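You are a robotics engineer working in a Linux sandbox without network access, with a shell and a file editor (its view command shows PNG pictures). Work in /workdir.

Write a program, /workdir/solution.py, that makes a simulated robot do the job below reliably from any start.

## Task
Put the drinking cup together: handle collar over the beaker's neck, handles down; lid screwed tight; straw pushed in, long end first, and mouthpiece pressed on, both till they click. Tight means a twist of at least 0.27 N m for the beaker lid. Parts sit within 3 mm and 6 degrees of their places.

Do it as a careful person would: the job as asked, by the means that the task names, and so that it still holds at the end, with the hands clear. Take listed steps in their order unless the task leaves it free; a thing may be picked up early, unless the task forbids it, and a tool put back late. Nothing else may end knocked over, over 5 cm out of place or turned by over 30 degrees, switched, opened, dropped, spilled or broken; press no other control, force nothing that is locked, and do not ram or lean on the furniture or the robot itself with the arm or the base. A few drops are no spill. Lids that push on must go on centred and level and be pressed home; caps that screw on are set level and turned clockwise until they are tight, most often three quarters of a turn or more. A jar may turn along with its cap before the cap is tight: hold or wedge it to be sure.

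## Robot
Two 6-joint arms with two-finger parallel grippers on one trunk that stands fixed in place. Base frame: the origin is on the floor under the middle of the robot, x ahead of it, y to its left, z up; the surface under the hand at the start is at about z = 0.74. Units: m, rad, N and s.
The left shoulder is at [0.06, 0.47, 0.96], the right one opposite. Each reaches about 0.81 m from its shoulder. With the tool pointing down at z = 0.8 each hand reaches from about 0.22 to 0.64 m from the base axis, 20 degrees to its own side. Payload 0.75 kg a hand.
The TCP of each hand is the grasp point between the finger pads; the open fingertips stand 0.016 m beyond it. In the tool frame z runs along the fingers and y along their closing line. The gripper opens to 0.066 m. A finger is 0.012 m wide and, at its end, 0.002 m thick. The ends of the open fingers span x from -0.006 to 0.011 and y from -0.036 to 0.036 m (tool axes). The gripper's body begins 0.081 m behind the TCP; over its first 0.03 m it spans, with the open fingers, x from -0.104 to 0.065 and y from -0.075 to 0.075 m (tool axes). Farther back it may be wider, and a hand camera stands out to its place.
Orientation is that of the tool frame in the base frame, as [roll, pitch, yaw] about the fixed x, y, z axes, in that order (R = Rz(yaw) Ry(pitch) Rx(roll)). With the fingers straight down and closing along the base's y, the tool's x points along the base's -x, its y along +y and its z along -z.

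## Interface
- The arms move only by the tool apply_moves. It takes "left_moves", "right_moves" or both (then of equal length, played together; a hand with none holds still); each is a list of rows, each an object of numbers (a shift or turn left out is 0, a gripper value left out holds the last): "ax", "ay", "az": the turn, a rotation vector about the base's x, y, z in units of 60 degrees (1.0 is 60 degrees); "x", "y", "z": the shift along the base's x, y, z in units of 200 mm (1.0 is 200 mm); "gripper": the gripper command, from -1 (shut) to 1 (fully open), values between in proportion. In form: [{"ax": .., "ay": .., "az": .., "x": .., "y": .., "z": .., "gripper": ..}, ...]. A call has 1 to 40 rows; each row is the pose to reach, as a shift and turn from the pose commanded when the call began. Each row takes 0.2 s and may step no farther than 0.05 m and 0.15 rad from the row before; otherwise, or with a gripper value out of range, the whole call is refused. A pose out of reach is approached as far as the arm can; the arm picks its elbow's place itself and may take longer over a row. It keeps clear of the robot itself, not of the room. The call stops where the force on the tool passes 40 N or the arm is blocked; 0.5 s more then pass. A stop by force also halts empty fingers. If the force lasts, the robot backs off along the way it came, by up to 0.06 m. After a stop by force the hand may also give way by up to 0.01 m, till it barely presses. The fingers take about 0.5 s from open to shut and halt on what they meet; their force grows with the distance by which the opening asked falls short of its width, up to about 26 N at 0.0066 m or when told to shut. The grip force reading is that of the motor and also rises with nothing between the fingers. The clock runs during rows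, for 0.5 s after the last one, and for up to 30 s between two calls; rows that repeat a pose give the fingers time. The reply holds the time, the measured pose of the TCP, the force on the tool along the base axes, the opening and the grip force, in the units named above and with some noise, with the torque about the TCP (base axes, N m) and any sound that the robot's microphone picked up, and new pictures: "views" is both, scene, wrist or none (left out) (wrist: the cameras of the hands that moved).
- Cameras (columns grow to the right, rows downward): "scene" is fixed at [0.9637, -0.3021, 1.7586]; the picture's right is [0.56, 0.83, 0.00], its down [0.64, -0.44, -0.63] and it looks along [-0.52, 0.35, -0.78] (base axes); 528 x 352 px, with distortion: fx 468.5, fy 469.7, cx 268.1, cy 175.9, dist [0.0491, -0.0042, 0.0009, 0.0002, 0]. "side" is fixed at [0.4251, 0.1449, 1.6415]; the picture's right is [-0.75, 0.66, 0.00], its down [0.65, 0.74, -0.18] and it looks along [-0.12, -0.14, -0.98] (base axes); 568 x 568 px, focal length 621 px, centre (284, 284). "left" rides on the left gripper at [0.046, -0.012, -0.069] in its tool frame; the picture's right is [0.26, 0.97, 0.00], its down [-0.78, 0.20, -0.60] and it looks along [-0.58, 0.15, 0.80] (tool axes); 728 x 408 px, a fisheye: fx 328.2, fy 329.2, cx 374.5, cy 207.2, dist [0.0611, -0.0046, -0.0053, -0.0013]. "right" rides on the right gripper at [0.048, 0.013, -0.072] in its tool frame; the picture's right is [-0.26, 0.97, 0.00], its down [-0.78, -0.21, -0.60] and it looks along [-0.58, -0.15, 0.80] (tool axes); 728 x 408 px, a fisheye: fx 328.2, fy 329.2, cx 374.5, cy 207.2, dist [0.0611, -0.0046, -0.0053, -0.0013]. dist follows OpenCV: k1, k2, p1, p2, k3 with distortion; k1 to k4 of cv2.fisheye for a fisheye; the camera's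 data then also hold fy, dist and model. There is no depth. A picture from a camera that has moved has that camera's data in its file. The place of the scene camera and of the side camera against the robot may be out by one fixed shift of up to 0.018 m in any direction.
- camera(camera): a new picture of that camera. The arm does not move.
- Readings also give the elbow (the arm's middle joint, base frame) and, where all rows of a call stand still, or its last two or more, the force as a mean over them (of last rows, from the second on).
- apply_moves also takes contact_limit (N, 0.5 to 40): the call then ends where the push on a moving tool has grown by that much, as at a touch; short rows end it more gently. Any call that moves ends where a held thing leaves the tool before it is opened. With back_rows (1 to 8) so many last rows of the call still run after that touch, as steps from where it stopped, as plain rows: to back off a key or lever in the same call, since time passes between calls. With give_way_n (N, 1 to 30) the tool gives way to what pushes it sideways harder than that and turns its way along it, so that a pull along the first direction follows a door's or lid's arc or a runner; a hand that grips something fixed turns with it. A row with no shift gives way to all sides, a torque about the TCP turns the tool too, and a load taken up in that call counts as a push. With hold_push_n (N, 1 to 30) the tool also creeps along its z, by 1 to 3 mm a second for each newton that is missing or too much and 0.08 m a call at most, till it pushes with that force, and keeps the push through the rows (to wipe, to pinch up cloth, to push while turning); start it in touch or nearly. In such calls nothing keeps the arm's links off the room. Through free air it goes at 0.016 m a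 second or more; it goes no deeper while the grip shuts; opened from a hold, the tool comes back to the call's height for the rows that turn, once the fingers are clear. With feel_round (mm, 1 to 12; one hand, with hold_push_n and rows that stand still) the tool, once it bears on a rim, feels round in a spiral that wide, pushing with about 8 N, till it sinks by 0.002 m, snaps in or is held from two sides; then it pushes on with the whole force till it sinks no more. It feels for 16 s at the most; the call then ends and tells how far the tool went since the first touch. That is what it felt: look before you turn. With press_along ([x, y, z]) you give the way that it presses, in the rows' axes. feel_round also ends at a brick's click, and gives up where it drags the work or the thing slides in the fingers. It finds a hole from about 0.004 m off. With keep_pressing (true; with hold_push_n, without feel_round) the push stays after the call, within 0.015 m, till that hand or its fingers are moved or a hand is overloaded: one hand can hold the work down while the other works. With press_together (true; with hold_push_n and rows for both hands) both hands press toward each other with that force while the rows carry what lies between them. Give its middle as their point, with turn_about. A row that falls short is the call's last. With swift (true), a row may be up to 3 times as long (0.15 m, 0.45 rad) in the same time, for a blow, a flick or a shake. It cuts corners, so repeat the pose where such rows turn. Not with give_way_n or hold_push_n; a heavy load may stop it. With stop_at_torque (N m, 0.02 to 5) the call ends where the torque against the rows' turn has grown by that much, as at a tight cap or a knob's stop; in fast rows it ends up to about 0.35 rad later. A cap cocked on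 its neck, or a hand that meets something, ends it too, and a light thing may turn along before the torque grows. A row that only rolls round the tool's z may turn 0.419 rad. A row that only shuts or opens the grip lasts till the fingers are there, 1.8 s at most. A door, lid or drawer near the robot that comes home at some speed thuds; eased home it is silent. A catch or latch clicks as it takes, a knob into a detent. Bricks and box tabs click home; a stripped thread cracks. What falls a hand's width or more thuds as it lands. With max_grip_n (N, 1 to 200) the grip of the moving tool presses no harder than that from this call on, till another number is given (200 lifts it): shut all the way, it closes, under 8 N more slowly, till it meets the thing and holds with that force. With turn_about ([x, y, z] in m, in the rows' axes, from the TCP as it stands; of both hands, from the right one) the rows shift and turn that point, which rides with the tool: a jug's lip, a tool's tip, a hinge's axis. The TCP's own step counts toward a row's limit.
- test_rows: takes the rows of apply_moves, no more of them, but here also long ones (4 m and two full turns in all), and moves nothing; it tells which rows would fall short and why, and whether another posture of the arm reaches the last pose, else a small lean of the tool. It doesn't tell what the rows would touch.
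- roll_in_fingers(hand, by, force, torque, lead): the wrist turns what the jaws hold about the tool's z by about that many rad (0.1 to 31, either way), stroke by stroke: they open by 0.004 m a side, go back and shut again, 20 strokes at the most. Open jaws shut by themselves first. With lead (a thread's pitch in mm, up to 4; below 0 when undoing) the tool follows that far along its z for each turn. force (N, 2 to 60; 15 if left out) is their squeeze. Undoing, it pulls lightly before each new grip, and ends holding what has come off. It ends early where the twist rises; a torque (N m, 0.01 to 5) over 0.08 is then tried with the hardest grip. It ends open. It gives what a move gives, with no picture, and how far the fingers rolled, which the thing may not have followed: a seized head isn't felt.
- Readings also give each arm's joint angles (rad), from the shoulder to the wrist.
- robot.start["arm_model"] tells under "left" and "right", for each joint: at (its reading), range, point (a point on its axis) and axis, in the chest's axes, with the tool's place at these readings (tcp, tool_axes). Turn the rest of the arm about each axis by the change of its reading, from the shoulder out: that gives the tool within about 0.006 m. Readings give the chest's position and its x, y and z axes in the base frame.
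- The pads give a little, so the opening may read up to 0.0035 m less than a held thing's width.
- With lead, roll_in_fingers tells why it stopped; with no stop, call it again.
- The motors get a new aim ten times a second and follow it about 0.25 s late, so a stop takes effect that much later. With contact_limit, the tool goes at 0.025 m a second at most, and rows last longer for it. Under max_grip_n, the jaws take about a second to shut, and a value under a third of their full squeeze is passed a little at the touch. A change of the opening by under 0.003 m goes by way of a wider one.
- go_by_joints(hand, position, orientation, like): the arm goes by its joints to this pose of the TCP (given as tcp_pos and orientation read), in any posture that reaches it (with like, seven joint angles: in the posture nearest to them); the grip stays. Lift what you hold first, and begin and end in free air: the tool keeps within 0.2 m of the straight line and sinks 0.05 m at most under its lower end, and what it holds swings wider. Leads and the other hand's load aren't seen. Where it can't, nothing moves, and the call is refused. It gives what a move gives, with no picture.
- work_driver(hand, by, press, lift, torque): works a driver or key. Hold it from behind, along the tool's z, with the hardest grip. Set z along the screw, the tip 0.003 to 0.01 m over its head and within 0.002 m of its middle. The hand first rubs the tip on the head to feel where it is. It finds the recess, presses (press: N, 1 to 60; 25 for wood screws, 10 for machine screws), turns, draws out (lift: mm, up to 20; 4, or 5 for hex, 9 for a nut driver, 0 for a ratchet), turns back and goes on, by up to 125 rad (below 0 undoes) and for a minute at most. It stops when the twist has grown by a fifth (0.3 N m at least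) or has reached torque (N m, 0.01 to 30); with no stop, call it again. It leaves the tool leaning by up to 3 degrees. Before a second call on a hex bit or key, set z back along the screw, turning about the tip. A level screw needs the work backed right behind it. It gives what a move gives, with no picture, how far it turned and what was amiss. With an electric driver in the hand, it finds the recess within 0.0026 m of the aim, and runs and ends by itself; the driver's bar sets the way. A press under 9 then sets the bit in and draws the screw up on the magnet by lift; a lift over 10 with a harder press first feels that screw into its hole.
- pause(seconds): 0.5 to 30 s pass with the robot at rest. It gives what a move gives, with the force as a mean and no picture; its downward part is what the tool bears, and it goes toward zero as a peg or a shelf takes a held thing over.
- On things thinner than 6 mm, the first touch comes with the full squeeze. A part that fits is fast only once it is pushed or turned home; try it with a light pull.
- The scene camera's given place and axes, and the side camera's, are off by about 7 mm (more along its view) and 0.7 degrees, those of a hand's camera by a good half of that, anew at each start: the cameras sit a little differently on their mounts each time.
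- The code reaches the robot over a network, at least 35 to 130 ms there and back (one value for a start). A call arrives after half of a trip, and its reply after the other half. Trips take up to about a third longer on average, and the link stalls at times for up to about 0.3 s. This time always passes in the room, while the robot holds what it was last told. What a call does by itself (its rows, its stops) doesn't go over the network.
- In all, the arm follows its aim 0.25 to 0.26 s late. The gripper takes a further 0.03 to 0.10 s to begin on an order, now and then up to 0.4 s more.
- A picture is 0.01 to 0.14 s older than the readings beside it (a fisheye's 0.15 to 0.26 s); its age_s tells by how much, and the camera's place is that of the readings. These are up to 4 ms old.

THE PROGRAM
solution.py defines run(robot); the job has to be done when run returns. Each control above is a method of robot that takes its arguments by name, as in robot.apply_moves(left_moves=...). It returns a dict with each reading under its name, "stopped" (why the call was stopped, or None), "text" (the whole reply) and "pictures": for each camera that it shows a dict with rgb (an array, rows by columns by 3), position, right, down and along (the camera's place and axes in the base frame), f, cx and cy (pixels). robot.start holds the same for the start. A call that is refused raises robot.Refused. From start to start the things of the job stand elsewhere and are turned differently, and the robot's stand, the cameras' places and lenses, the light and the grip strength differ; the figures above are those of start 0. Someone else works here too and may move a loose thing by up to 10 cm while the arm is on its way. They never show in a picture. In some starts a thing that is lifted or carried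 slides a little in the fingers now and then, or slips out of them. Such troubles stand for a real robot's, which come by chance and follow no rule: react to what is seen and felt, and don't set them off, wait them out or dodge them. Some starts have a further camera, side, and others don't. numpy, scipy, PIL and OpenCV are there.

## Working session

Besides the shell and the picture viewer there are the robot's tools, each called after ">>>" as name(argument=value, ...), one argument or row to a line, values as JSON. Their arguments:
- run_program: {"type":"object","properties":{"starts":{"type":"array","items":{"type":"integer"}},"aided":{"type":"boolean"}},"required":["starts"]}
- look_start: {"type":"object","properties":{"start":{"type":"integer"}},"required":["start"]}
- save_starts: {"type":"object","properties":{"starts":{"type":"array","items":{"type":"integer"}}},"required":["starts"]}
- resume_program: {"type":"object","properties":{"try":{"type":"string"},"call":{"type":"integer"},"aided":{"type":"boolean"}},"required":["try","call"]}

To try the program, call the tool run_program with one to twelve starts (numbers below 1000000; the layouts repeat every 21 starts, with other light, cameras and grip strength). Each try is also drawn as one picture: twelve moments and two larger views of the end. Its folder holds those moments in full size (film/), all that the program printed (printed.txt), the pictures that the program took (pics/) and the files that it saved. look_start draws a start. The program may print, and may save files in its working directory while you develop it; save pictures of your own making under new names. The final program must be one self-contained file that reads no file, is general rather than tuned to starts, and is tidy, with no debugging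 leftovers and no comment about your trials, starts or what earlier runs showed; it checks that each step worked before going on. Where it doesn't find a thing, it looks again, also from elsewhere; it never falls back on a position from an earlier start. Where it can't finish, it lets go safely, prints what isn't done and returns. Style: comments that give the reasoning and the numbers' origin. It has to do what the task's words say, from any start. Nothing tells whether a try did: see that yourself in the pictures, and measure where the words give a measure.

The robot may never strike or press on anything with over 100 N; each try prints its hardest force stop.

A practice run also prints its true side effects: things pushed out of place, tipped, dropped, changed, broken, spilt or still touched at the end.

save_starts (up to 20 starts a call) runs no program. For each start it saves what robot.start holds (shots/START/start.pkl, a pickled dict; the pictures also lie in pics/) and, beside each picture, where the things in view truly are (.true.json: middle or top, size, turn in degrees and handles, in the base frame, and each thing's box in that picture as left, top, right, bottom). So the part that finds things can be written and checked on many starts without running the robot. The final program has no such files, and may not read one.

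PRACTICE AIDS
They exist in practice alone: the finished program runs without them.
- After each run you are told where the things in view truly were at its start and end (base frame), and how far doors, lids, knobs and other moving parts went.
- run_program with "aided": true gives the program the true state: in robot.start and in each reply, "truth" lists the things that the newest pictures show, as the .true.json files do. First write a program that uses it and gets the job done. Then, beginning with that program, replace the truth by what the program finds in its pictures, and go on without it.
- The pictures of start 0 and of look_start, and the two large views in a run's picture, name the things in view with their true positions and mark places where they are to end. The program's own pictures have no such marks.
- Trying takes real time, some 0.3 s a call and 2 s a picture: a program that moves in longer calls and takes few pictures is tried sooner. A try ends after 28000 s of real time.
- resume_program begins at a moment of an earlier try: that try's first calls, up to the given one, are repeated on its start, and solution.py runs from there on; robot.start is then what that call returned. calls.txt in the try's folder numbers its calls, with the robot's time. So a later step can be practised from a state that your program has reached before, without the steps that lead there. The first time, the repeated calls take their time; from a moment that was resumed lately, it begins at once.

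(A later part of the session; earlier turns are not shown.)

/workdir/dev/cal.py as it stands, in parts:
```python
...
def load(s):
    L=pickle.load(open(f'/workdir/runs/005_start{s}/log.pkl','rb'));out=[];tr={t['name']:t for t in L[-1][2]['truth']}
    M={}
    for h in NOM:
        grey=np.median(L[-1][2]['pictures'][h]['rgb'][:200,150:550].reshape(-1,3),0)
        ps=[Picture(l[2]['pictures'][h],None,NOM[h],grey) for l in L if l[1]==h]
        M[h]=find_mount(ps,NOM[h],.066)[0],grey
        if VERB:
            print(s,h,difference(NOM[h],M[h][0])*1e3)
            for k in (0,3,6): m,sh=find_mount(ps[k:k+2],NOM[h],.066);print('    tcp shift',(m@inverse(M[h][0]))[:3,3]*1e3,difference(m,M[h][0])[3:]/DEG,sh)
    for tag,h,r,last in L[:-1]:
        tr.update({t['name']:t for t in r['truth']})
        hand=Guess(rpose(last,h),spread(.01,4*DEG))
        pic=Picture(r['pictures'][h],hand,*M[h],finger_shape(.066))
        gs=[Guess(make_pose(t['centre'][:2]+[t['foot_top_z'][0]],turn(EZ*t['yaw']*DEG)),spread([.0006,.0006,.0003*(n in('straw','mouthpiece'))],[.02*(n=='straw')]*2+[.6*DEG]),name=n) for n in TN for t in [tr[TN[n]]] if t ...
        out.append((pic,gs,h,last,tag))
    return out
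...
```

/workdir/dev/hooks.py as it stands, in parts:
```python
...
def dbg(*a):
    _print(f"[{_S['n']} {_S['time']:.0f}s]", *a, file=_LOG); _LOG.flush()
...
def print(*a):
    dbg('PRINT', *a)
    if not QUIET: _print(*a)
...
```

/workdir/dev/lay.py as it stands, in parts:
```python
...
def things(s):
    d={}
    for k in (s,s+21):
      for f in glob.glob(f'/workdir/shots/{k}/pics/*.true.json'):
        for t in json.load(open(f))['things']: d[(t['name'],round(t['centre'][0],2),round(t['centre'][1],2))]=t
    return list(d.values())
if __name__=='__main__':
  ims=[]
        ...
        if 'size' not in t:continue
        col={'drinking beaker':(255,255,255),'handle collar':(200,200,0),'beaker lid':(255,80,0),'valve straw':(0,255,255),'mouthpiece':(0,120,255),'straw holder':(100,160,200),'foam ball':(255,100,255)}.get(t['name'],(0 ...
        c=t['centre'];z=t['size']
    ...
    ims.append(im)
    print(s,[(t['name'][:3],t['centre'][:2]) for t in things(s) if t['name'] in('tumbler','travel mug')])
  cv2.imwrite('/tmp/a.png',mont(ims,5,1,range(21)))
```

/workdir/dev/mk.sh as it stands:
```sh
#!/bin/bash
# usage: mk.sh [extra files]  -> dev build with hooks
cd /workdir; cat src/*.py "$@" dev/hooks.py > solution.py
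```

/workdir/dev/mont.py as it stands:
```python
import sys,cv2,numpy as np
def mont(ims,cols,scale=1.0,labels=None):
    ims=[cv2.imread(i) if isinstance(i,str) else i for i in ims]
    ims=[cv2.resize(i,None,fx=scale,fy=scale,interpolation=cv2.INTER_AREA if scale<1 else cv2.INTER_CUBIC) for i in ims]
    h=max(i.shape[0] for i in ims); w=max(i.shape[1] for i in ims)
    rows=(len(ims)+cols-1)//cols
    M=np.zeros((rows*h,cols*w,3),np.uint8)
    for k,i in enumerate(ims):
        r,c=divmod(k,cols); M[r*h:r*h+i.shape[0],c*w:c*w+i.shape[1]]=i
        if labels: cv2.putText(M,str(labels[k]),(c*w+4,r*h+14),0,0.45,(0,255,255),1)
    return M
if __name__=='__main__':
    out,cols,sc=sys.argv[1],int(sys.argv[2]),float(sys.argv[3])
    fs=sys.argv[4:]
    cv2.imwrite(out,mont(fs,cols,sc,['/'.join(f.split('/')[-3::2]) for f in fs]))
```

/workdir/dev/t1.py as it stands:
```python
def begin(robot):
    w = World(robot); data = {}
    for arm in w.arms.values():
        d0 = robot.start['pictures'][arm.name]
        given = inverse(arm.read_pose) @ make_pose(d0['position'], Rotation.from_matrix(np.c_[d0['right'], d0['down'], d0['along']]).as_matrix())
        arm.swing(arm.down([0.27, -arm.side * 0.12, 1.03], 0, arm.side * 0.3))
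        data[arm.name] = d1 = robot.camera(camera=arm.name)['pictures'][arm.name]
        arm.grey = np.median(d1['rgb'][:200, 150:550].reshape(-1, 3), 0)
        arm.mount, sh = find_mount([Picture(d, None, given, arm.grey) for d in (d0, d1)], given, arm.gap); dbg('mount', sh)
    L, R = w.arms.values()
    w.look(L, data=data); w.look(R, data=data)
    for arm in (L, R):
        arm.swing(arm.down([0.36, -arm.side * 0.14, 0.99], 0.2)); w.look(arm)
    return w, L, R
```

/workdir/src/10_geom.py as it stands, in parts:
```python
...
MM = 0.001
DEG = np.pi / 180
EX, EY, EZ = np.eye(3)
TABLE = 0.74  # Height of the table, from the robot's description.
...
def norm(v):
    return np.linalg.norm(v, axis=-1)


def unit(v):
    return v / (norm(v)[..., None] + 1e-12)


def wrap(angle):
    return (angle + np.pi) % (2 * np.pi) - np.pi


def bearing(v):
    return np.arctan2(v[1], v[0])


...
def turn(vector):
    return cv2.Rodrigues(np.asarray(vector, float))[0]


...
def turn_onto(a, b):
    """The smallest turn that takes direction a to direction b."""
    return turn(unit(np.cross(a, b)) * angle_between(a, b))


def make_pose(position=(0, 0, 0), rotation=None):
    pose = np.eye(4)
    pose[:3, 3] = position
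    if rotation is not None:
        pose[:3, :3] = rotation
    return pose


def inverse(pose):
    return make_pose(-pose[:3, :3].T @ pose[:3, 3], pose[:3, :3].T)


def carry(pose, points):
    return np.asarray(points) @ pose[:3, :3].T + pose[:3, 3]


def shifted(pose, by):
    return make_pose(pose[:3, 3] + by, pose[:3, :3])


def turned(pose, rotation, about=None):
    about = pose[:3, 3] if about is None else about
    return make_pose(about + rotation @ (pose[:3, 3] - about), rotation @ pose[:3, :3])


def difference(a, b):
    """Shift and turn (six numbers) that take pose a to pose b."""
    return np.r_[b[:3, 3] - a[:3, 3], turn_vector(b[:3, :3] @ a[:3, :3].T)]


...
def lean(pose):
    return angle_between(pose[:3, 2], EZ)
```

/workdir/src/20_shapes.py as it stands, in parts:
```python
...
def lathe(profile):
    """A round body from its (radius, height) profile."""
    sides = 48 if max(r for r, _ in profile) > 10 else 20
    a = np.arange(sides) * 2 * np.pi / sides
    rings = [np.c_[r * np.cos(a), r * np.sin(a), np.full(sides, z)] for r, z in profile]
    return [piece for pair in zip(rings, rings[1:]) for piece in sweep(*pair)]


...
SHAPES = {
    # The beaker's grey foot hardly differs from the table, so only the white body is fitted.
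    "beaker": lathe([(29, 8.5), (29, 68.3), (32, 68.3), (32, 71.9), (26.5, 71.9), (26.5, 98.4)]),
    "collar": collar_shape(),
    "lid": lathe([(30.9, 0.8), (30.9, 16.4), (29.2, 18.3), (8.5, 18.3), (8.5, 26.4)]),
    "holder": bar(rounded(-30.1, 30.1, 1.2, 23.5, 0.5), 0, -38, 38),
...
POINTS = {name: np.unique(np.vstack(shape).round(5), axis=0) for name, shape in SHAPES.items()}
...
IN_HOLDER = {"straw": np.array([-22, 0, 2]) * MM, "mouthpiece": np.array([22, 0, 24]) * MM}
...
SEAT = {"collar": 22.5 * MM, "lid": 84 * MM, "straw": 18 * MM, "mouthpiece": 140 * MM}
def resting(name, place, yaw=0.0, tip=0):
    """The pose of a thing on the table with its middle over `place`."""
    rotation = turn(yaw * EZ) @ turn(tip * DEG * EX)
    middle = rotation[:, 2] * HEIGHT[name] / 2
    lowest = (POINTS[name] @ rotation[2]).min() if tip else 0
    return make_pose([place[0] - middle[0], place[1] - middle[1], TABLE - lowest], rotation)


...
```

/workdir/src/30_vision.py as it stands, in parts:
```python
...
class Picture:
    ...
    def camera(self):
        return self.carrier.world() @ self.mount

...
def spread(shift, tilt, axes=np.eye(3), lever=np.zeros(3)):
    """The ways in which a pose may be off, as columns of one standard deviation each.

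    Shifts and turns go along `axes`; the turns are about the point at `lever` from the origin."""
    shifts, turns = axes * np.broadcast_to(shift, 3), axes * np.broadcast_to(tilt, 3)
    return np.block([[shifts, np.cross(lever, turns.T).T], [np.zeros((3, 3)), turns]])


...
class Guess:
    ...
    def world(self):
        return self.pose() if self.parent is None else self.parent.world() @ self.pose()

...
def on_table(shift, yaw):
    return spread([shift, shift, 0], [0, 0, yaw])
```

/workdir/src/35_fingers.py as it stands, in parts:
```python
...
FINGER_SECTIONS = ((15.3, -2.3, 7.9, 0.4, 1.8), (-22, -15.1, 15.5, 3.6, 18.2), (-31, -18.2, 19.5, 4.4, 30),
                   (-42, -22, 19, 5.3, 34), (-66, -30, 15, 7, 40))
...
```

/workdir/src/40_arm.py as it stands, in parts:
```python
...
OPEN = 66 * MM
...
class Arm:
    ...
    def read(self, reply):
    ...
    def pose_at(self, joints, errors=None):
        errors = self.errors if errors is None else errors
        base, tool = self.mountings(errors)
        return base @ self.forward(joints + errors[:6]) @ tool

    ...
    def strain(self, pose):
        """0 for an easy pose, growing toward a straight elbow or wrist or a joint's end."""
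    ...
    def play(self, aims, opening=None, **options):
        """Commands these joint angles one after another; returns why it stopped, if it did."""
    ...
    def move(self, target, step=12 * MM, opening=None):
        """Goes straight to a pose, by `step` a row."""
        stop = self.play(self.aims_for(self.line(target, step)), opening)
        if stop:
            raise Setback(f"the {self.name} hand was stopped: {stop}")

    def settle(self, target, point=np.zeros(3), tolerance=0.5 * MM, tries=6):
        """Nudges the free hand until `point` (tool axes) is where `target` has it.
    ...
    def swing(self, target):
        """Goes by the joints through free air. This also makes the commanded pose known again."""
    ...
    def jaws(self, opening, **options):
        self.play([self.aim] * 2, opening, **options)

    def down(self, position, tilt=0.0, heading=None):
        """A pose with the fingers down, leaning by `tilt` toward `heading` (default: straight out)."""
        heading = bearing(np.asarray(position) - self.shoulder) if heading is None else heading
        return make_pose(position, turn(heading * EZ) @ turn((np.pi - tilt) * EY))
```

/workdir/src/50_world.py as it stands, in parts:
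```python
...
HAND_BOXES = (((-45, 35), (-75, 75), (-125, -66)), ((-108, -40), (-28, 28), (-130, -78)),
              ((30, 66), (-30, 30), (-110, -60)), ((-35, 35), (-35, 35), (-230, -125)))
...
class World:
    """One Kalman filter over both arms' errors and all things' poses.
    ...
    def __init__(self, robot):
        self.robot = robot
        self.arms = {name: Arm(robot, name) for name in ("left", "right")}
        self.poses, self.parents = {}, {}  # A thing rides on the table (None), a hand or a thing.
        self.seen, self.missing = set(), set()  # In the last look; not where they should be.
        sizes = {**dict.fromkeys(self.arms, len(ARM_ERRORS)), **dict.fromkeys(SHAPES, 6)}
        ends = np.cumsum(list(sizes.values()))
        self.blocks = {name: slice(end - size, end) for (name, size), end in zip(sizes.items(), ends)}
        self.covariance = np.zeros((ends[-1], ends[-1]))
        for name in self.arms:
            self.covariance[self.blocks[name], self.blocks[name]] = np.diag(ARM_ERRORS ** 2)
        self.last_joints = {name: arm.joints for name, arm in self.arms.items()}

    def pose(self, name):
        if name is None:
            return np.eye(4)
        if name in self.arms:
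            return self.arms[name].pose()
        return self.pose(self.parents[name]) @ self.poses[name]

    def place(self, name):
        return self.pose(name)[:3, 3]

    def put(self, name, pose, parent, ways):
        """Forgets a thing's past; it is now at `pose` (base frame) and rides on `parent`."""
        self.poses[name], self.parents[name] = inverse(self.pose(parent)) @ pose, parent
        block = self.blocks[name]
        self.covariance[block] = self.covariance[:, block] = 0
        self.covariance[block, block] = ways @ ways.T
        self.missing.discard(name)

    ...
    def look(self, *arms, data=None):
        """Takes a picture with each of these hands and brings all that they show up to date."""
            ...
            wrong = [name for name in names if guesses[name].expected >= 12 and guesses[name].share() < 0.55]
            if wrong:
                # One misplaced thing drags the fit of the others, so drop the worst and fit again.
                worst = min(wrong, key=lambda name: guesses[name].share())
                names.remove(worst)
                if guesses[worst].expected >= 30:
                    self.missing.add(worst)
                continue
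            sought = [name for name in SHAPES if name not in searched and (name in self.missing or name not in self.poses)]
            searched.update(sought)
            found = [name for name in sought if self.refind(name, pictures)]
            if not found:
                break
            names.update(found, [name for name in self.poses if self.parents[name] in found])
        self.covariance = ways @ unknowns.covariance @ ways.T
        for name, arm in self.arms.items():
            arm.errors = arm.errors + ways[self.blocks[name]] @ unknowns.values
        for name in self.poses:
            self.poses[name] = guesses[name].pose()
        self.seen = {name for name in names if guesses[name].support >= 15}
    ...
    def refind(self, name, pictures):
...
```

View /tmp/m.png

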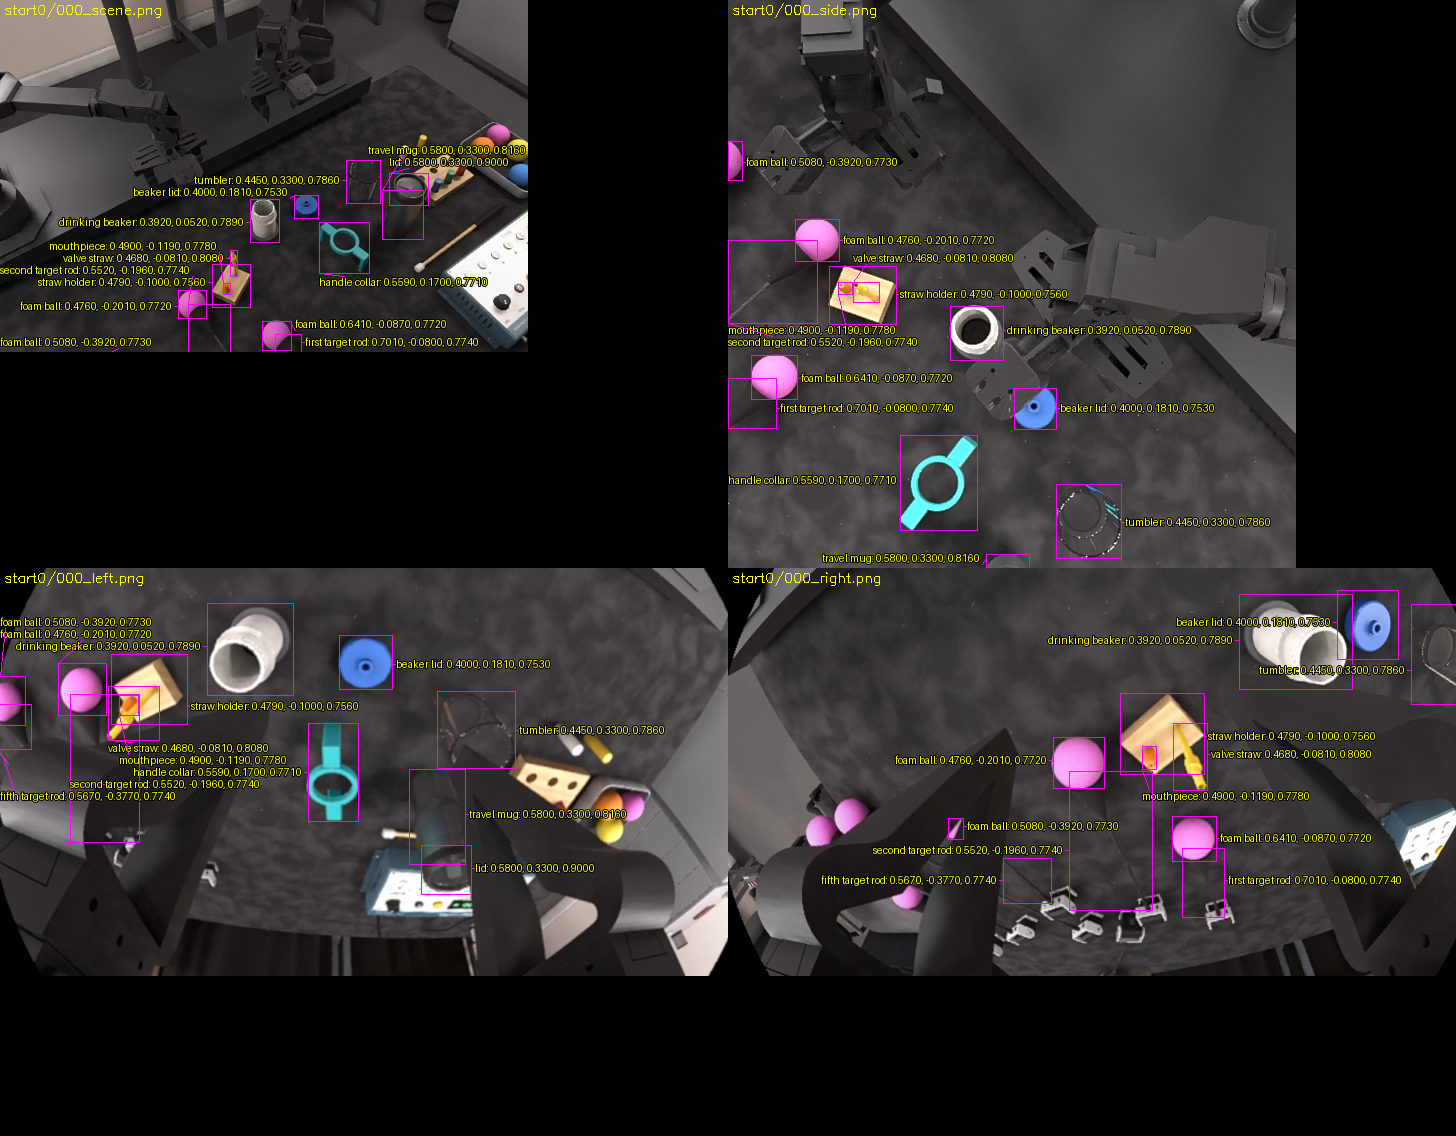

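```bash
cd /workdir && python3 - <<'E'
import re
p='src/50_world.py'; s=open(p).read()
s=s.replace('''        self.seen, self.missing = set(), set()  # In the last look; not where they should be.
''','''        self.seen = set()  # In the last look.
        self.missing = set(SHAPES) - set(IN_HOLDER)  # Not found yet, or not where they should be.
''')
s=s.replace('''            sought = [name for name in SHAPES if name not in searched and (name in self.missing or name not in self.poses)]
            searched.update(sought)
            found = [name for name in sought if self.refind(name, pictures)]
''','''            sought = [name for name in SHAPES if name in self.missing - searched]
            searched.update(sought)
            # Finding the holder also finds what stands in it.
            found = [name for name in sought if name in self.missing and self.refind(name, pictures)]
''')
open(p,'w').write(s)
E
cat > src/60_plan.py <<'E'
# ---------------------------------------------------------------------------------------------
# Choosing grasps
# ---------------------------------------------------------------------------------------------

def lattice(x, y, z):
    """Points all through a box (limits in mm), about 15 mm apart."""
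    return np.array(list(itertools.product(*[np.linspace(a, b, int((b - a) / 15) + 2) for a, b in (x, y, z)]))) * MM


def hand_boxes(gap):
    """The hand with its fingers at this opening, as boxes (tool axes, mm)."""
    sections = np.array(FINGER_SECTIONS[::-1])
    cuts = np.array([np.interp([-66, -42, -22, -8, 4, 15.3], sections[:, 0], column) for column in sections.T]).T
    return list(HAND_BOXES) + [(back[1:3], np.sort(side * (np.array([front[3], back[4]]) + gap / MM / 2)),
                                (back[0], front[0])) for back, front in zip(cuts, cuts[1:]) for side in (1, -1)]


def clearance(pose, gap, points):
    """The least distance from a hand at `pose` to these points."""
    boxes = np.array(hand_boxes(gap)) * MM
    local = carry(inverse(pose), points)[:, None]
    return norm(np.maximum(np.maximum(boxes[..., 0] - local, local - boxes[..., 1]), 0)).min()


def thinned(points):
    return points[np.unique(np.floor(points / (8 * MM)), axis=0, return_index=True)[1]]


BODY_POINTS = np.vstack([lattice(*limits) for limits in HAND_BOXES])
HAND_POINTS = np.vstack([lattice(*limits) for limits in hand_boxes(OPEN)])
CLOUDS = {name: thinned(points) for name, points in POINTS.items()}


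class Grasp:
    """A way to hold a thing: `tool` is the tool's pose in the thing's axes.

    The pads close across `width` at `point`, which lies at `pad` in the tool's axes (all mm).
    The closing line is level, square to `yaw`, and the fingers lean about it by `pitch` (degrees).
    A grasp that is not `final` serves to bring the thing nearer, but not to fit it."""

    def __init__(self, point, pad, width, yaw, pitch, cost=0.0, final=True):
        rotation = turn(yaw * DEG * EZ) @ turn((np.pi - pitch * DEG) * EY)
        self.tool = make_pose((point - rotation @ pad) * MM, rotation)
        self.width, self.final = width * MM, final
        self.opening = min(self.width + 24 * MM, OPEN)
        self.cost = cost + (pitch / 45) ** 2


GRASPS = {
    "beaker": [Grasp((0, 0, 88), (2, 0, 5), 53, 0, pitch) for pitch in (0, 15, 30, 45)],
    "collar": [Grasp((-49, 0, 56), (2, 0, 6), 22, yaw, pitch, yaw / 180)
               for yaw in (0, 180) for pitch in range(-45, 46, 15)]
    + [Grasp((-46.7, 0, 56), (2, 0, 8), 39, yaw, pitch, final=False) for yaw in (90, -90) for pitch in range(0, 61, 15)],
    "lid": [Grasp((0, 0, 11), (0, 0, 8), 61.8, 0, pitch, final=not pitch) for pitch in (0, 15, 30, 45)],
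    "straw": [Grasp((0, 0, 117), (2.5, 0, 6), 8, 0, pitch) for pitch in (0, 10, 20, 30, 40)],
    "mouthpiece": [Grasp((0, 0, 12), (2.5, 0, 10), 14.8, 0, pitch) for pitch in (0, 10, 20, 30, 40)],
}


def all_round(pose, count=24):
    return [pose @ make_pose(rotation=turn(2 * np.pi * i / count * EZ)) for i in range(count)]


def obstacles(world, *but):
    return np.vstack([carry(world.pose(name), CLOUDS[name]) for name in world.poses
                      if name not in but and name not in world.missing])


def easiest(arm, grasp, poses, rise, points):
    """Of these poses of a thing, the one in which the arm best holds it and lifts it by `rise`."""
    tools = [pose @ grasp.tool for pose in poses]
    strains = [max(arm.strain(tool), arm.strain(shifted(tool, rise * EZ))) + 0.1 * abs(wrap(
        bearing(-tool[:3, 0]) - bearing(tool[:3, 3] - arm.shoulder))) for tool in tools]
    best = np.inf, None
    for i in np.argsort(strains):
        if strains[i] >= best[0]:
            break
        room = min(clearance(tools[i], grasp.opening, points),
                   clearance(shifted(tools[i], rise * EZ), grasp.opening, points),
                   carry(tools[i], BODY_POINTS)[:, 2].min() - TABLE)
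        cost = strains[i] + max(2 - room / (10 * MM), 0) ** 2
        if room > 3 * MM and cost < best[0]:
            best = cost, poses[i]
    return best


def plan(world, name, goals, final):
    """The cheapest (cost, arm, grasp, pose to take it in, pose to leave it in) for moving a thing."""
    starts = all_round(world.pose(name), 2 if name == "collar" else 24)
    best = np.inf, None, None, None, None
    for arm, grasp in itertools.product(world.arms.values(), GRASPS[name]):
        if grasp.cost < best[0] and (grasp.final or not final):
            taking, start = easiest(arm, grasp, starts, 45 * MM, obstacles(world, name, world.parents[name]))
            if grasp.cost + taking < best[0]:
                leaving, goal = easiest(arm, grasp, goals, RISE[name], obstacles(world, name, *CUP[:5 * final]))
                if grasp.cost + taking + leaving < best[0]:
                    best = grasp.cost + taking + leaving, arm, grasp, start, goal
    return best


CUP = ("beaker", "collar", "lid", "straw", "mouthpiece")
# How far over its seat each part is first brought, to be clear of the cup by 20 mm.
RISE = {"beaker": 30 * MM, "collar": 48 * MM, "lid": 35 * MM, "straw": 112 * MM, "mouthpiece": 30 * MM}


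E
cat > dev/pl.py <<'E'
import sys,pickle,glob,time,types
sys.path.insert(0,'/workdir/dev')
exec(''.join(open(f).read() for f in sorted(glob.glob('/workdir/src/*.py'))))
from lay import things
TN = {'beaker': 'drinking beaker', 'collar': 'handle collar', 'lid': 'beaker lid', 'straw': 'valve straw', 'mouthpiece': 'mouthpiece', 'holder': 'straw holder'}
def true_world(s):
    r=types.SimpleNamespace(start=pickle.load(open(f'/workdir/shots/{s}/start.pkl','rb')))
    w=World(r); T={t['name']:t for t in things(s)}
    for n in('beaker','collar','lid'): w.put(n,resting(n,T[TN[n]]['centre'],T[TN[n]]['yaw']*DEG),None,on_table(0,0))
    yaw=bearing(np.subtract(T['mouthpiece']['centre'],T['valve straw']['centre']))
    w.put('holder',resting('holder',T['straw holder']['centre'],yaw),None,on_table(0,0))
    for n,p in IN_HOLDER.items(): w.put(n,w.pose('holder')@make_pose(p),'holder',on_table(0,0))
    cl=[]
    for t in things(s):
        if t['name'] in('tumbler','travel mug','foam ball'):
            h={'tumbler':92,'travel mug':175,'foam ball':62}[t['name']]; r=30 if 'ball' in t['name'] else 41
            cl.append(thinned(np.vstack(lathe([(r,0),(r,h),(11,h)])))+[*t['centre'][:2],TABLE])
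    return w,np.vstack(cl)
if __name__=='__main__':
  for s in range(21):
    w,cl=true_world(s); o=f'{s:2d}'; t0=time.time()
    for n in CUP[1:]:
        goals=all_round(shifted(w.pose('beaker'),SEAT[n]*EZ))
        c,a,g,st,go=plan(w,n,goals,True)
        if a is None or c>6:
            o+=f' *{c:.0f}'; c,a,g,st,go=plan(w,n,all_round(resting(n,(.33,0))),False)
        o+=f' | {n[:3]} {c:.1f}'+(f' {a.name[0]} p{lean(g.tool)/DEG-180:.0f} w{g.width*1e3:.0f} cl{clearance(st@g.tool,g.opening,cl)*1e3:.0f}' if a else '')
    print(o,f'{time.time()-t0:.1f}s')
E
OMP_NUM_THREADS=1 python3 dev/pl.py
```

```text
 0 | col 0.1 l p-0 w22 cl53 | lid 0.0 l p-0 w62 cl35 | str 0.5 r p-30 w8 cl81 | mou 0.5 r p-30 w15 cl3 0.1s
 1 | col 0.2 l p-15 w22 cl53 *inf | lid 0.7 l p-30 w62 cl0 | str 0.1 r p-10 w8 cl145 | mou 0.7 r p-30 w15 cl54 0.2s
 2 | col 0.6 l p-30 w22 cl62 | lid 0.0 l p-0 w62 cl82 | str 0.1 l p-10 w8 cl174 | mou 1.2 r p-40 w15 cl24 0.1s
 3 | col 0.3 l p-15 w22 cl23 | lid 0.0 l p-0 w62 cl33 | str 0.0 l p-0 w8 cl175 | mou 1.1 r p-40 w15 cl52 0.2s
 4 | col 0.9 l p-30 w22 cl33 | lid 0.0 l p-0 w62 cl0 | str 0.9 r p-40 w8 cl76 | mou 0.5 r p-30 w15 cl3 0.1s
 5 | col 1.5 r p-30 w22 cl110 *inf | lid 0.4 l p-15 w62 cl0 | str 0.0 r p-0 w8 cl118 | mou 0.6 r p-30 w15 cl11 0.2s
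 6 | col 0.9 l p-30 w22 cl16 | lid 0.0 l p-0 w62 cl101 | str 0.1 l p-10 w8 cl185 | mou 0.6 r p-30 w15 cl76 0.2s
 7 | col 0.0 l p-0 w22 cl0 | lid 0.2 l p-0 w62 cl35 | str 0.1 l p-10 w8 cl217 | mou 0.5 r p-30 w15 cl108 0.2s
 8 | col 0.2 l p-15 w22 cl46 | lid 3.2 l p-0 w62 cl63 | str 0.5 l p-30 w8 cl116 | mou 0.6 r p-30 w15 cl10 0.2s
 9 | col 0.5 l p-30 w22 cl77 | lid 0.0 l p-0 w62 cl81 | str 0.1 l p-10 w8 cl226 | mou 1.2 r p-20 w15 cl129 0.2s
10 | col 0.1 l p-0 w22 cl105 | lid 0.0 l p-0 w62 cl15 | str 0.2 r p-20 w8 cl98 | mou 0.6 r p-30 w15 cl15 0.2s
11 | col 0.5 l p-30 w22 cl63 | lid 1.8 l p-0 w62 cl12 | str 0.2 l p-20 w8 cl177 | mou 1.3 r p-40 w15 cl32 0.2s
12 *inf | col 0.5 l p-30 w39 cl122 | lid 0.0 l p-0 w62 cl31 | str 0.4 r p-20 w8 cl95 | mou 0.5 r p-30 w15 cl3 0.2s
13 | col 0.2 l p-15 w22 cl119 *inf | lid 0.3 l p-15 w62 cl96 | str 0.5 l p-30 w8 cl113 | mou 0.8 r p-30 w15 cl3 0.2s
14 | col 0.3 l p-15 w22 cl65 | lid 0.2 l p-0 w62 cl40 | str 0.5 l p-30 w8 cl129 | mou 0.7 r p-30 w15 cl37 0.1s
15 | col 1.7 l p-45 w22 cl97 | lid 0.0 l p-0 w62 cl38 | str 0.2 r p-20 w8 cl92 | mou 0.5 r p-30 w15 cl3 0.1s
16 | col 0.2 l p-15 w22 cl60 *inf | lid 0.7 l p-30 w62 cl115 | str 0.2 r p-20 w8 cl102 | mou 0.5 r p-30 w15 cl5 0.2s
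17 | col 0.2 l p-15 w22 cl33 | lid 0.0 l p-0 w62 cl26 | str 0.0 l p-0 w8 cl159 | mou 0.7 l p-30 w15 cl138 0.2s
18 | col 0.5 l p-30 w22 cl7 *inf | lid 0.2 l p-15 w62 cl55 | str 0.2 r p-20 w8 cl95 | mou 0.5 r p-30 w15 cl3 0.2s
19 | col 0.9 l p-15 w22 cl127 | lid 0.2 l p-0 w62 cl0 | str 0.1 r p-10 w8 cl184 | mou 0.7 r p-30 w15 cl80 0.2s
20 | col 1.5 l p-45 w22 cl79 *inf | lid 5.0 l p-45 w62 cl0 | str 0.3 l p-20 w8 cl185 | mou 0.7 r p-30 w15 cl149 0.3s
```

```bash
cd /workdir && cat > dev/t3.py <<'E'
def load_of(w, arm):
    pts = [HAND_POINTS] + [carry(w.poses[n], CLOUDS[n]) for n in w.poses if w.parents[n] == arm.name]
    return np.vstack(pts)
def raised(arm, pose, pts, height):
    out = unit(np.cross(pose[:3, 3] - arm.shoulder, EZ))
    opts = []
    for t in range(0, 50, 5):
        p = turned(pose, turn(out * t * DEG))
        p = shifted(p, EZ * max(height - carry(p, pts)[:, 2].min(), 0))
        opts.append((arm.strain(p) + t / 30, p))
    return min(opts, key=lambda o: o[0])[1]
def travel(w, arm, target):
    pts = load_of(w, arm)
    a, b = raised(arm, arm.pose(), pts, .925), raised(arm, target, pts, .925)
    if a[2, 3] - arm.pose()[2, 3] > .005: arm.move(a, 20 * MM)
    arm.swing(b)
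    if norm(difference(b, target)) > .001: arm.move(target, 20 * MM)
def park(w, arm):
    travel(w, arm, arm.down([.26, -arm.side * .26, 1.0], .2))
def watch(w, arm, point, poses):
    pts = np.vstack([carry(p, HAND_POINTS) for p in poses] + [obstacles(w)])
    opts = []
    for d, t, h in itertools.product(np.arange(.2, .41, .03), (0, 15, 30), (-30, 0, 30)):
        p = arm.down(point, t * DEG, bearing(point - arm.shoulder) + h * DEG)
        p = shifted(p, point - carry(p @ arm.mount, EZ * d))
        opts.append((arm.strain(p) + d / .1 + abs(h) / 100 - t / 60, p))
    for c, p in sorted(opts, key=lambda o: o[0]):
        if c < np.inf and clearance(p, OPEN, pts) > .035 and p[2, 3] > .87:
            dbg('watch', c, p[:3, 3] * 1e3); travel(w, arm, p); return True
    return False
def other(w, arm): return w.arms['left' if arm.side == 1 else 'right']
def tr(n):
    t = _S['truth'].get(TN[n]); return t and (np.array(t['centre']) * 1e3, t['yaw'], t['tilt'], t['foot_top_z'], t['n'])
def st(arm, s=''): dbg(s, arm.name, arm.pose()[:3, 3] * 1e3, 'gap', arm.gap * 1e3, arm.reply[arm.name + '_grip_force'], 'F', arm.force, 'T', arm.torque * 100, 'lag', (arm.joints - arm.aim) * 1e3)
def pick(w, name, arm, g, start):
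    rel = inverse(w.pose(name)) @ start @ g.tool
    park(w, other(w, arm))
    travel(w, arm, shifted(w.pose(name) @ rel, .055 * EZ)); arm.jaws(g.opening); w.look(arm)
    arm.move(shifted(w.pose(name) @ rel, .03 * EZ)); w.look(arm)
    arm.settle(shifted(w.pose(name) @ rel, .02 * EZ), tolerance=1 * MM)
    arm.move(w.pose(name) @ rel, 5 * MM); w.look(arm); dbg('miss', difference(w.pose(name) @ rel, arm.pose()) * 1e3)
    arm.settle(w.pose(name) @ rel, tolerance=1 * MM)
    arm.jaws(0); st(arm, 'closed')
    w.put(name, w.pose(name), arm.name, spread(2 * MM, 3 * DEG, lever=-(inverse(rel))[:3, 3]))
    arm.move(shifted(arm.pose(), .045 * EZ), 5 * MM); w.look(arm); st(arm, 'lifted')
    dbg('in hand', difference(inverse(rel), w.poses[name]) * 1e3)
    return rel
def hover(w, name, arm, up, key):
    for i in range(3):
        w.look(*w.arms.values())
        P = w.pose(name); B = w.pose('beaker')
        goal = make_pose(carry(B, EZ * (SEAT[name] + up)), turn_onto(P[:3, 2], B[:3, 2]) @ P[:3, :3])
        miss = carry(goal, key) - carry(P, key); dbg('hover', miss * 1e3, lean(P) / DEG, tr(name), tr('beaker'))
        if norm(miss * [1, 1, .25]) < .7 * MM and lean(P) < 1.2 * DEG: break
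        arm.settle(goal @ inverse(w.poses[name]), carry(w.poses[name], key))
    return goal @ inverse(w.poses[name])
def bring(w, name):
    c, arm, g, start, goal = plan(w, name, all_round(shifted(w.pose('beaker'), SEAT[name] * EZ)), True)
    dbg('PLAN', name, c, arm.name)
    rel = pick(w, name, arm, g, start)
    T = goal @ g.tool @ inverse(rel) @ inverse(w.poses[name])
    travel(w, arm, shifted(T, RISE[name] * EZ))
    watch(w, other(w, arm), w.place('beaker') + .1 * EZ, [T, arm.pose()] + (all_round(T, 12) if name == 'lid' else []))
    return arm, g
def leave(w, name, arm, g):
    w.put(name, w.pose(name), 'beaker', spread(3 * MM, 3 * DEG))
    arm.jaws(g.opening); arm.move(shifted(arm.pose(), .04 * EZ), 6 * MM); w.look(*w.arms.values())
    dbg('LEFT', name, w.poses[name][:3, 3] * 1e3, lean(w.poses[name]) / DEG, tr(name), tr('beaker'))
def do_collar(w):
    arm, g = bring(w, 'collar')
    T = hover(w, 'collar', arm, 33 * MM, EZ * .0494)
    for d in (8, 14, 22, 32):
        arm.move(shifted(T, -d * MM * EZ), 3 * MM); dbg(d, difference(shifted(T, -d * MM * EZ), arm.pose()) * 1e3); st(arm); w.look(arm); dbg(tr('collar'), tr('beaker'))
    leave(w, 'collar', arm, g)
def do_lid(w):
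    arm, g = bring(w, 'lid')
    q = arm.joints.copy(); q[5] = -2.8 * arm.side; arm.swing(arm.pose_at(q))
    T = hover(w, 'lid', arm, 21 * MM, EZ * 0)
    for d in (8, 14, 20, 26):
        arm.move(shifted(T, -d * MM * EZ), 3 * MM); dbg(d, difference(shifted(T, -d * MM * EZ), arm.pose()) * 1e3); st(arm); w.look(other(w, arm)); dbg(tr('lid'), tr('beaker'))
    for i in range(14):
        a = arm.aim.copy(); a[5] += .4 * arm.side
        dbg(arm.play([a])); st(arm); w.robot.camera(camera='side'); dbg(tr('lid'), tr('beaker'))
        if abs(arm.torque[2]) > .45: break
    leave(w, 'lid', arm, g)
def run(robot):
    w, L, R = begin(robot)
    do_collar(w); do_lid(w)
E
dev/mk.sh dev/t1.py dev/t3.py
```

```text
(no output)
```

>>> run_program(
  starts=[0],
  aided=true,
)

```text
start 0: the program ran to its end; ended at 63 s after 63 calls; force stops 1, the hardest at 42 N; side effects: none; picture: runs/007_start0/film.png
truly, at the start (base frame, m): drinking beaker middle [0.392, 0.052, 0.789], turned -74.0 degrees; handle collar middle [0.559, 0.17, 0.771], turned -169.0 degrees; beaker lid middle [0.4, 0.181, 0.753], turned -23.0 degrees; valve straw middle [0.468, -0.081, 0.808], turned -61.0 degrees; mouthpiece middle [0.49, -0.119, 0.778], turned -61.0 degrees; foam ball middle [0.476, -0.201, 0.772], turned -87.0 degrees; straw holder middle [0.479, -0.1, 0.756], turned -61.0 degrees; second target rod middle [0.552, -0.196, 0.774], turned to -0.0 degrees (shut 0.0, open 8.0); lid middle [0.58, 0.33, 0.9], turned -60.0 degrees; tumbler middle [0.445, 0.33, 0.786], turned -90.0 degrees; travel mug middle [0.58, 0.33, 0.816], turned -60.0 degrees; foam ball middle [0.641, -0.087, 0.772], turned -83.0 degrees; foam ball middle [0.508, -0.392, 0.773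], turned -75.0 degrees; fifth target rod middle [0.567, -0.377, 0.774], turned to 0.0 degrees (shut 0.0, open 8.0); first target rod middle [0.701, -0.08, 0.774], turned to -0.0 degrees (shut 0.0, open 8.0)
truly, at the end (base frame, m): drinking beaker middle [0.392, 0.052, 0.789], turned -74.0 degrees; handle collar middle [0.392, 0.053, 0.793], turned 132.0 degrees; beaker lid middle [0.4, 0.181, 0.753], turned -23.0 degrees; valve straw middle [0.468, -0.081, 0.808], turned -61.0 degrees; mouthpiece middle [0.49, -0.119, 0.778], turned -61.0 degrees; tumbler middle [0.445, 0.33, 0.786], turned -90.0 degrees; travel mug middle [0.58, 0.33, 0.816], turned -60.0 degrees; lid middle [0.58, 0.33, 0.9], turned -60.0 degrees; straw holder middle [0.479, -0.1, 0.756], turned -61.0 degrees; wooden peg middle [0.43, 0.5, 0.77], turned -90.0 degrees; foam ball middle [0.476, -0.201, 0.772], turned -87.0 degrees; wooden peg middle [0.564, 0.482, 0.776], turned -90.0 degrees; foam ball middle [0.641, -0.087, 0.772], turned -83.0 degrees; foam ball middle [0.508, -0.392, 0.773], turned -75.0 degrees; peg board middle [0.54, 0.53, 0.753], turned -90.0 degrees; second target rod middle [0.552, -0.196, 0.774], turned to -0.0 degrees (shut 0.0, open 8.0)
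truly, parts that move: second target rod turns from 0 (shut) to 8 (open) degrees: -0 at the start, -0 to -0 on the way, -0 at the end; fifth target rod turns from 0 (shut) to 8 (open) degrees: 0 at the start, 0 to 0 on the way, 0 at the end; first target rod turns from 0 (shut) to 8 (open) degrees: -0 at the start, -0 to -0 on the way, -0 at the end; seventh target button slides from 0 (shut) to 3 (open) mm: -0 at the start, -0 to -0 on the way, -0 at the end; sixth target button slides from 0 (shut) to 3 (open) mm: -0 at the start, -0 to -0 on the way, -0 at the end
CRASH lution.py", line 762, in move
    raise Setback(f"the {self.name} hand was stopped: {stop}")
<run_path>.Setback: the left hand was stopped: stopped in row 2 (left hand): the force on the tool passed its limit at 42 N (the readings are from after the stop); the commanded pose is now the measured one
```

```bash
cd /workdir/runs/007_start0 && cat log.txt | cut -c1-230 | tail -n +6 | grep -v '^  ' ; ls ov; python3 ../../dev/mont.py /tmp/m.png 2 1.0 $(ls ov/* | tail -n 12 | sed -n '1,2p;5p;8,12p')
```

```text
[8 8s] look r  bea 56/56[7 1 0] col 122/122[ 9 -3  0] hol 84/84[ 4  0 -4] str 70/79[4 0 0] mou 31/34[ 3 -1  0]t0/1  0.2s
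[8 8s] PLAN collar 0.0818871292495074 left
[13 14s] look l  col 324/343[7 8 0]  0.3s
[15 16s] look l  col 387/389[7 8 0]  0.1s
[18 18s] look l  col 445/452[7 8 0]  0.1s
[18 18s] miss [-0.9  1.2 -2.1  0.3  1.   2.5]
[21 21s] closed left [520.2 169.3 801.8] gap 19.5 25.9 F [-7.2  5.8  1.1] T [-13. -18.   3.] lag [-1.2  5.5 16.4 -0.8 -6.9 -1.4]
[23 24s] look l  col 224/236[7 9 0]  0.1s
[23 24s] lifted left [520.  169.8 845.3] gap 19.5 25.9 F [ 3.9 -1.4 -4.9] T [ -6. -23.  -1.] lag [-1.7 39.6 16.6 -1.3 -4.3 -0.1]
[23 24s] in hand [ -6.4   1.4  -0.2  -2.8   0.5 -20.7]
[26 30s] watch 2.3454655482632507 [284.3 -63.9 904. ]
[30 32s] look lr  bea 151/158[ 4 -1  0] col 379/419[ 4 -1  1]t1/0 lid 218/219[ 5 -1  0] hol 83/84[ 2 -2 -4] str 69/76[ 2 -2  0] mou 32/36[ 0 -3  0]t0/1  0.4s
[30 32s] hover [ -0.4  -2.1 -12.5] 0.49482439231146497 (array([393.,  54., 838.]), 132.0, 1, [0.806, 0.87], 30) (array([392.,  52., 789.]), -74.0, 0, [0.74, 0.838], 30)
[38 38s] look lr  bea 146/157[4 0 0] col 362/409[4 0 1]t1/0 lid 223/227[5 0 0] hol 83/85[ 2 -2 -4] str 67/75[ 2 -1  0] mou 32/36[ 1 -2  0]  0.4s
[38 38s] hover [0.2 0.1 0.5] 0.38668026226677965 (array([392.,  52., 825.]), 133.0, 1, [0.794, 0.857], 38) (array([392.,  52., 789.]), -74.0, 0, [0.74, 0.838], 38)
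[39 40s] 8 [-0.5  0.4 -2.1  2.  -0.  -2.4]
[39 40s]  left [359.8  91.9 846.9] gap 19.400000000000002 26.3 F [0.2 0.4 3.5] T [15. 16.  0.] lag [ 2.3  6.8  1.6 -3.4  2.6  1. ]
[40 40s] look l  bea 39/41[4 0 0] col 158/166[4 0 0] lid 194/195[4 0 0]  0.2s
[40 40s] (array([392.,  52., 816.]), 132.0, 0, [0.784, 0.847], 40) (array([392.,  52., 789.]), -74.0, 0, [0.74, 0.838], 40)
[41 41s] 14 [-0.1  0.8 -1.6 -1.9  3.4  1.4]
[41 41s]  left [360.2  92.4 841.4] gap 19.400000000000002 26.2 F [ 0.7 -0.8  3.3] T [21. 11. -2.] lag [-0.2  5.6  2.3  2.4  2.4 -5.4]
[42 41s] look l  bea 42/42[ 4 -1  0] col 156/168[ 4 -1  0]t1/0 lid 205/206[ 4 -1  0] hol 3/3[ 2 -2 -4]  0.2s
[42 41s] (array([392.,  53., 810.]), 133.0, 1, [0.778, 0.842], 42) (array([392.,  52., 789.]), -74.0, 0, [0.74, 0.838], 42)
[43 42s] 22 [-0.6  1.2 -1.9  2.1  3.6 -0.5]
[43 42s]  left [359.7  92.8 833.1] gap 19.400000000000002 25.9 F [-0.8  0.4  2.5] T [14. 22. -1.] lag [-2.7  6.1  2.3  3.7  5.  -4.7]
[44 42s] look l  bea 39/42[ 4 -1  0] col 127/133[4 0 0]t1/0 lid 202/203[ 5 -1  0] hol 4/4[ 2 -2 -4]  0.2s
[44 42s] (array([391.,  53., 801.]), 132.0, 1, [0.77, 0.833], 44) (array([392.,  52., 789.]), -74.0, 0, [0.74, 0.839], 44)
[45 44s] 32 [-0.1  0.6 -0.6 -1.7  2.3 -1.4]
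[45 44s]  left [360.2  92.1 824.4] gap 19.5 25.8 F [ 0.3 -0.2  3.9] T [ 6. 15.  3.] lag [-3.3  4.1  1.2  5.5  4.4 -7.1]
[46 44s] look l  bea 42/44[ 5 -2  0] col 97/108[ 4 -1  0] lid 208/209[ 4 -1  0]  0.2s
[46 44s] (array([392.,  53., 793.]), 132.0, 0, [0.762, 0.824], 46) (array([392.,  52., 789.]), -74.0, 0, [0.74, 0.838], 46)
[50 48s] look lr  bea 194/195[4 0 0] col 422/455[3 0 0] lid 200/202[4 0 0] hol 130/130[ 1 -1 -4] str 128/134[ 2 -1 -1] mou 42/50[ 0 -2  0]t0/1  0.4s
[50 48s] LEFT collar [-0.5  0.7 22.7] 0.1267802780535661 (array([392.,  53., 793.]), 132.0, 0, [0.762, 0.824], 50) (array([392.,  52., 789.]), -74.0, 0, [0.74, 0.838], 50)
[50 48s] PLAN lid 0.20805912509392607 left
[57 58s] look l  lid 242/253[ 1 10  0]  0.1s
[59 59s] look l  lid 300/313[ 1 11  0]  0.1s
[62 62s] look l  lid 333/354[ 1 10  0]  0.1s
[62 62s] miss [ 0.9 -0.3 14.6 -8.5 -3.9 -6.4]
[63 63s]   TEXT apply_moves stops so far: 1, the hardest at 42 N
[63 63s]   TEXT apply_moves stopped in row 2 (left hand): the force on the tool passed its limit at 42 N (the readings are from after the stop); the commanded pose is now the measured one
[63 63s] Traceback (most recent call last):
<run_path>.Setback: the left hand was stopped: stopped in row 2 (left hand): the force on the tool passed its limit at 42 N (the readings are from after the stop); the commanded pose is now the measured one

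0004_left.jpg
0004_right.jpg
0006_left.jpg
0008_right.jpg
0013_left.jpg
0015_left.jpg
0018_left.jpg
0023_left.jpg
0030_left.jpg
0030_right.jpg
0038_left.jpg
0038_right.jpg
0040_left.jpg
0042_left.jpg
0044_left.jpg
0046_left.jpg
0050_left.jpg
0050_right.jpg
0057_left.jpg
0059_left.jpg
0062_left.jpg
```

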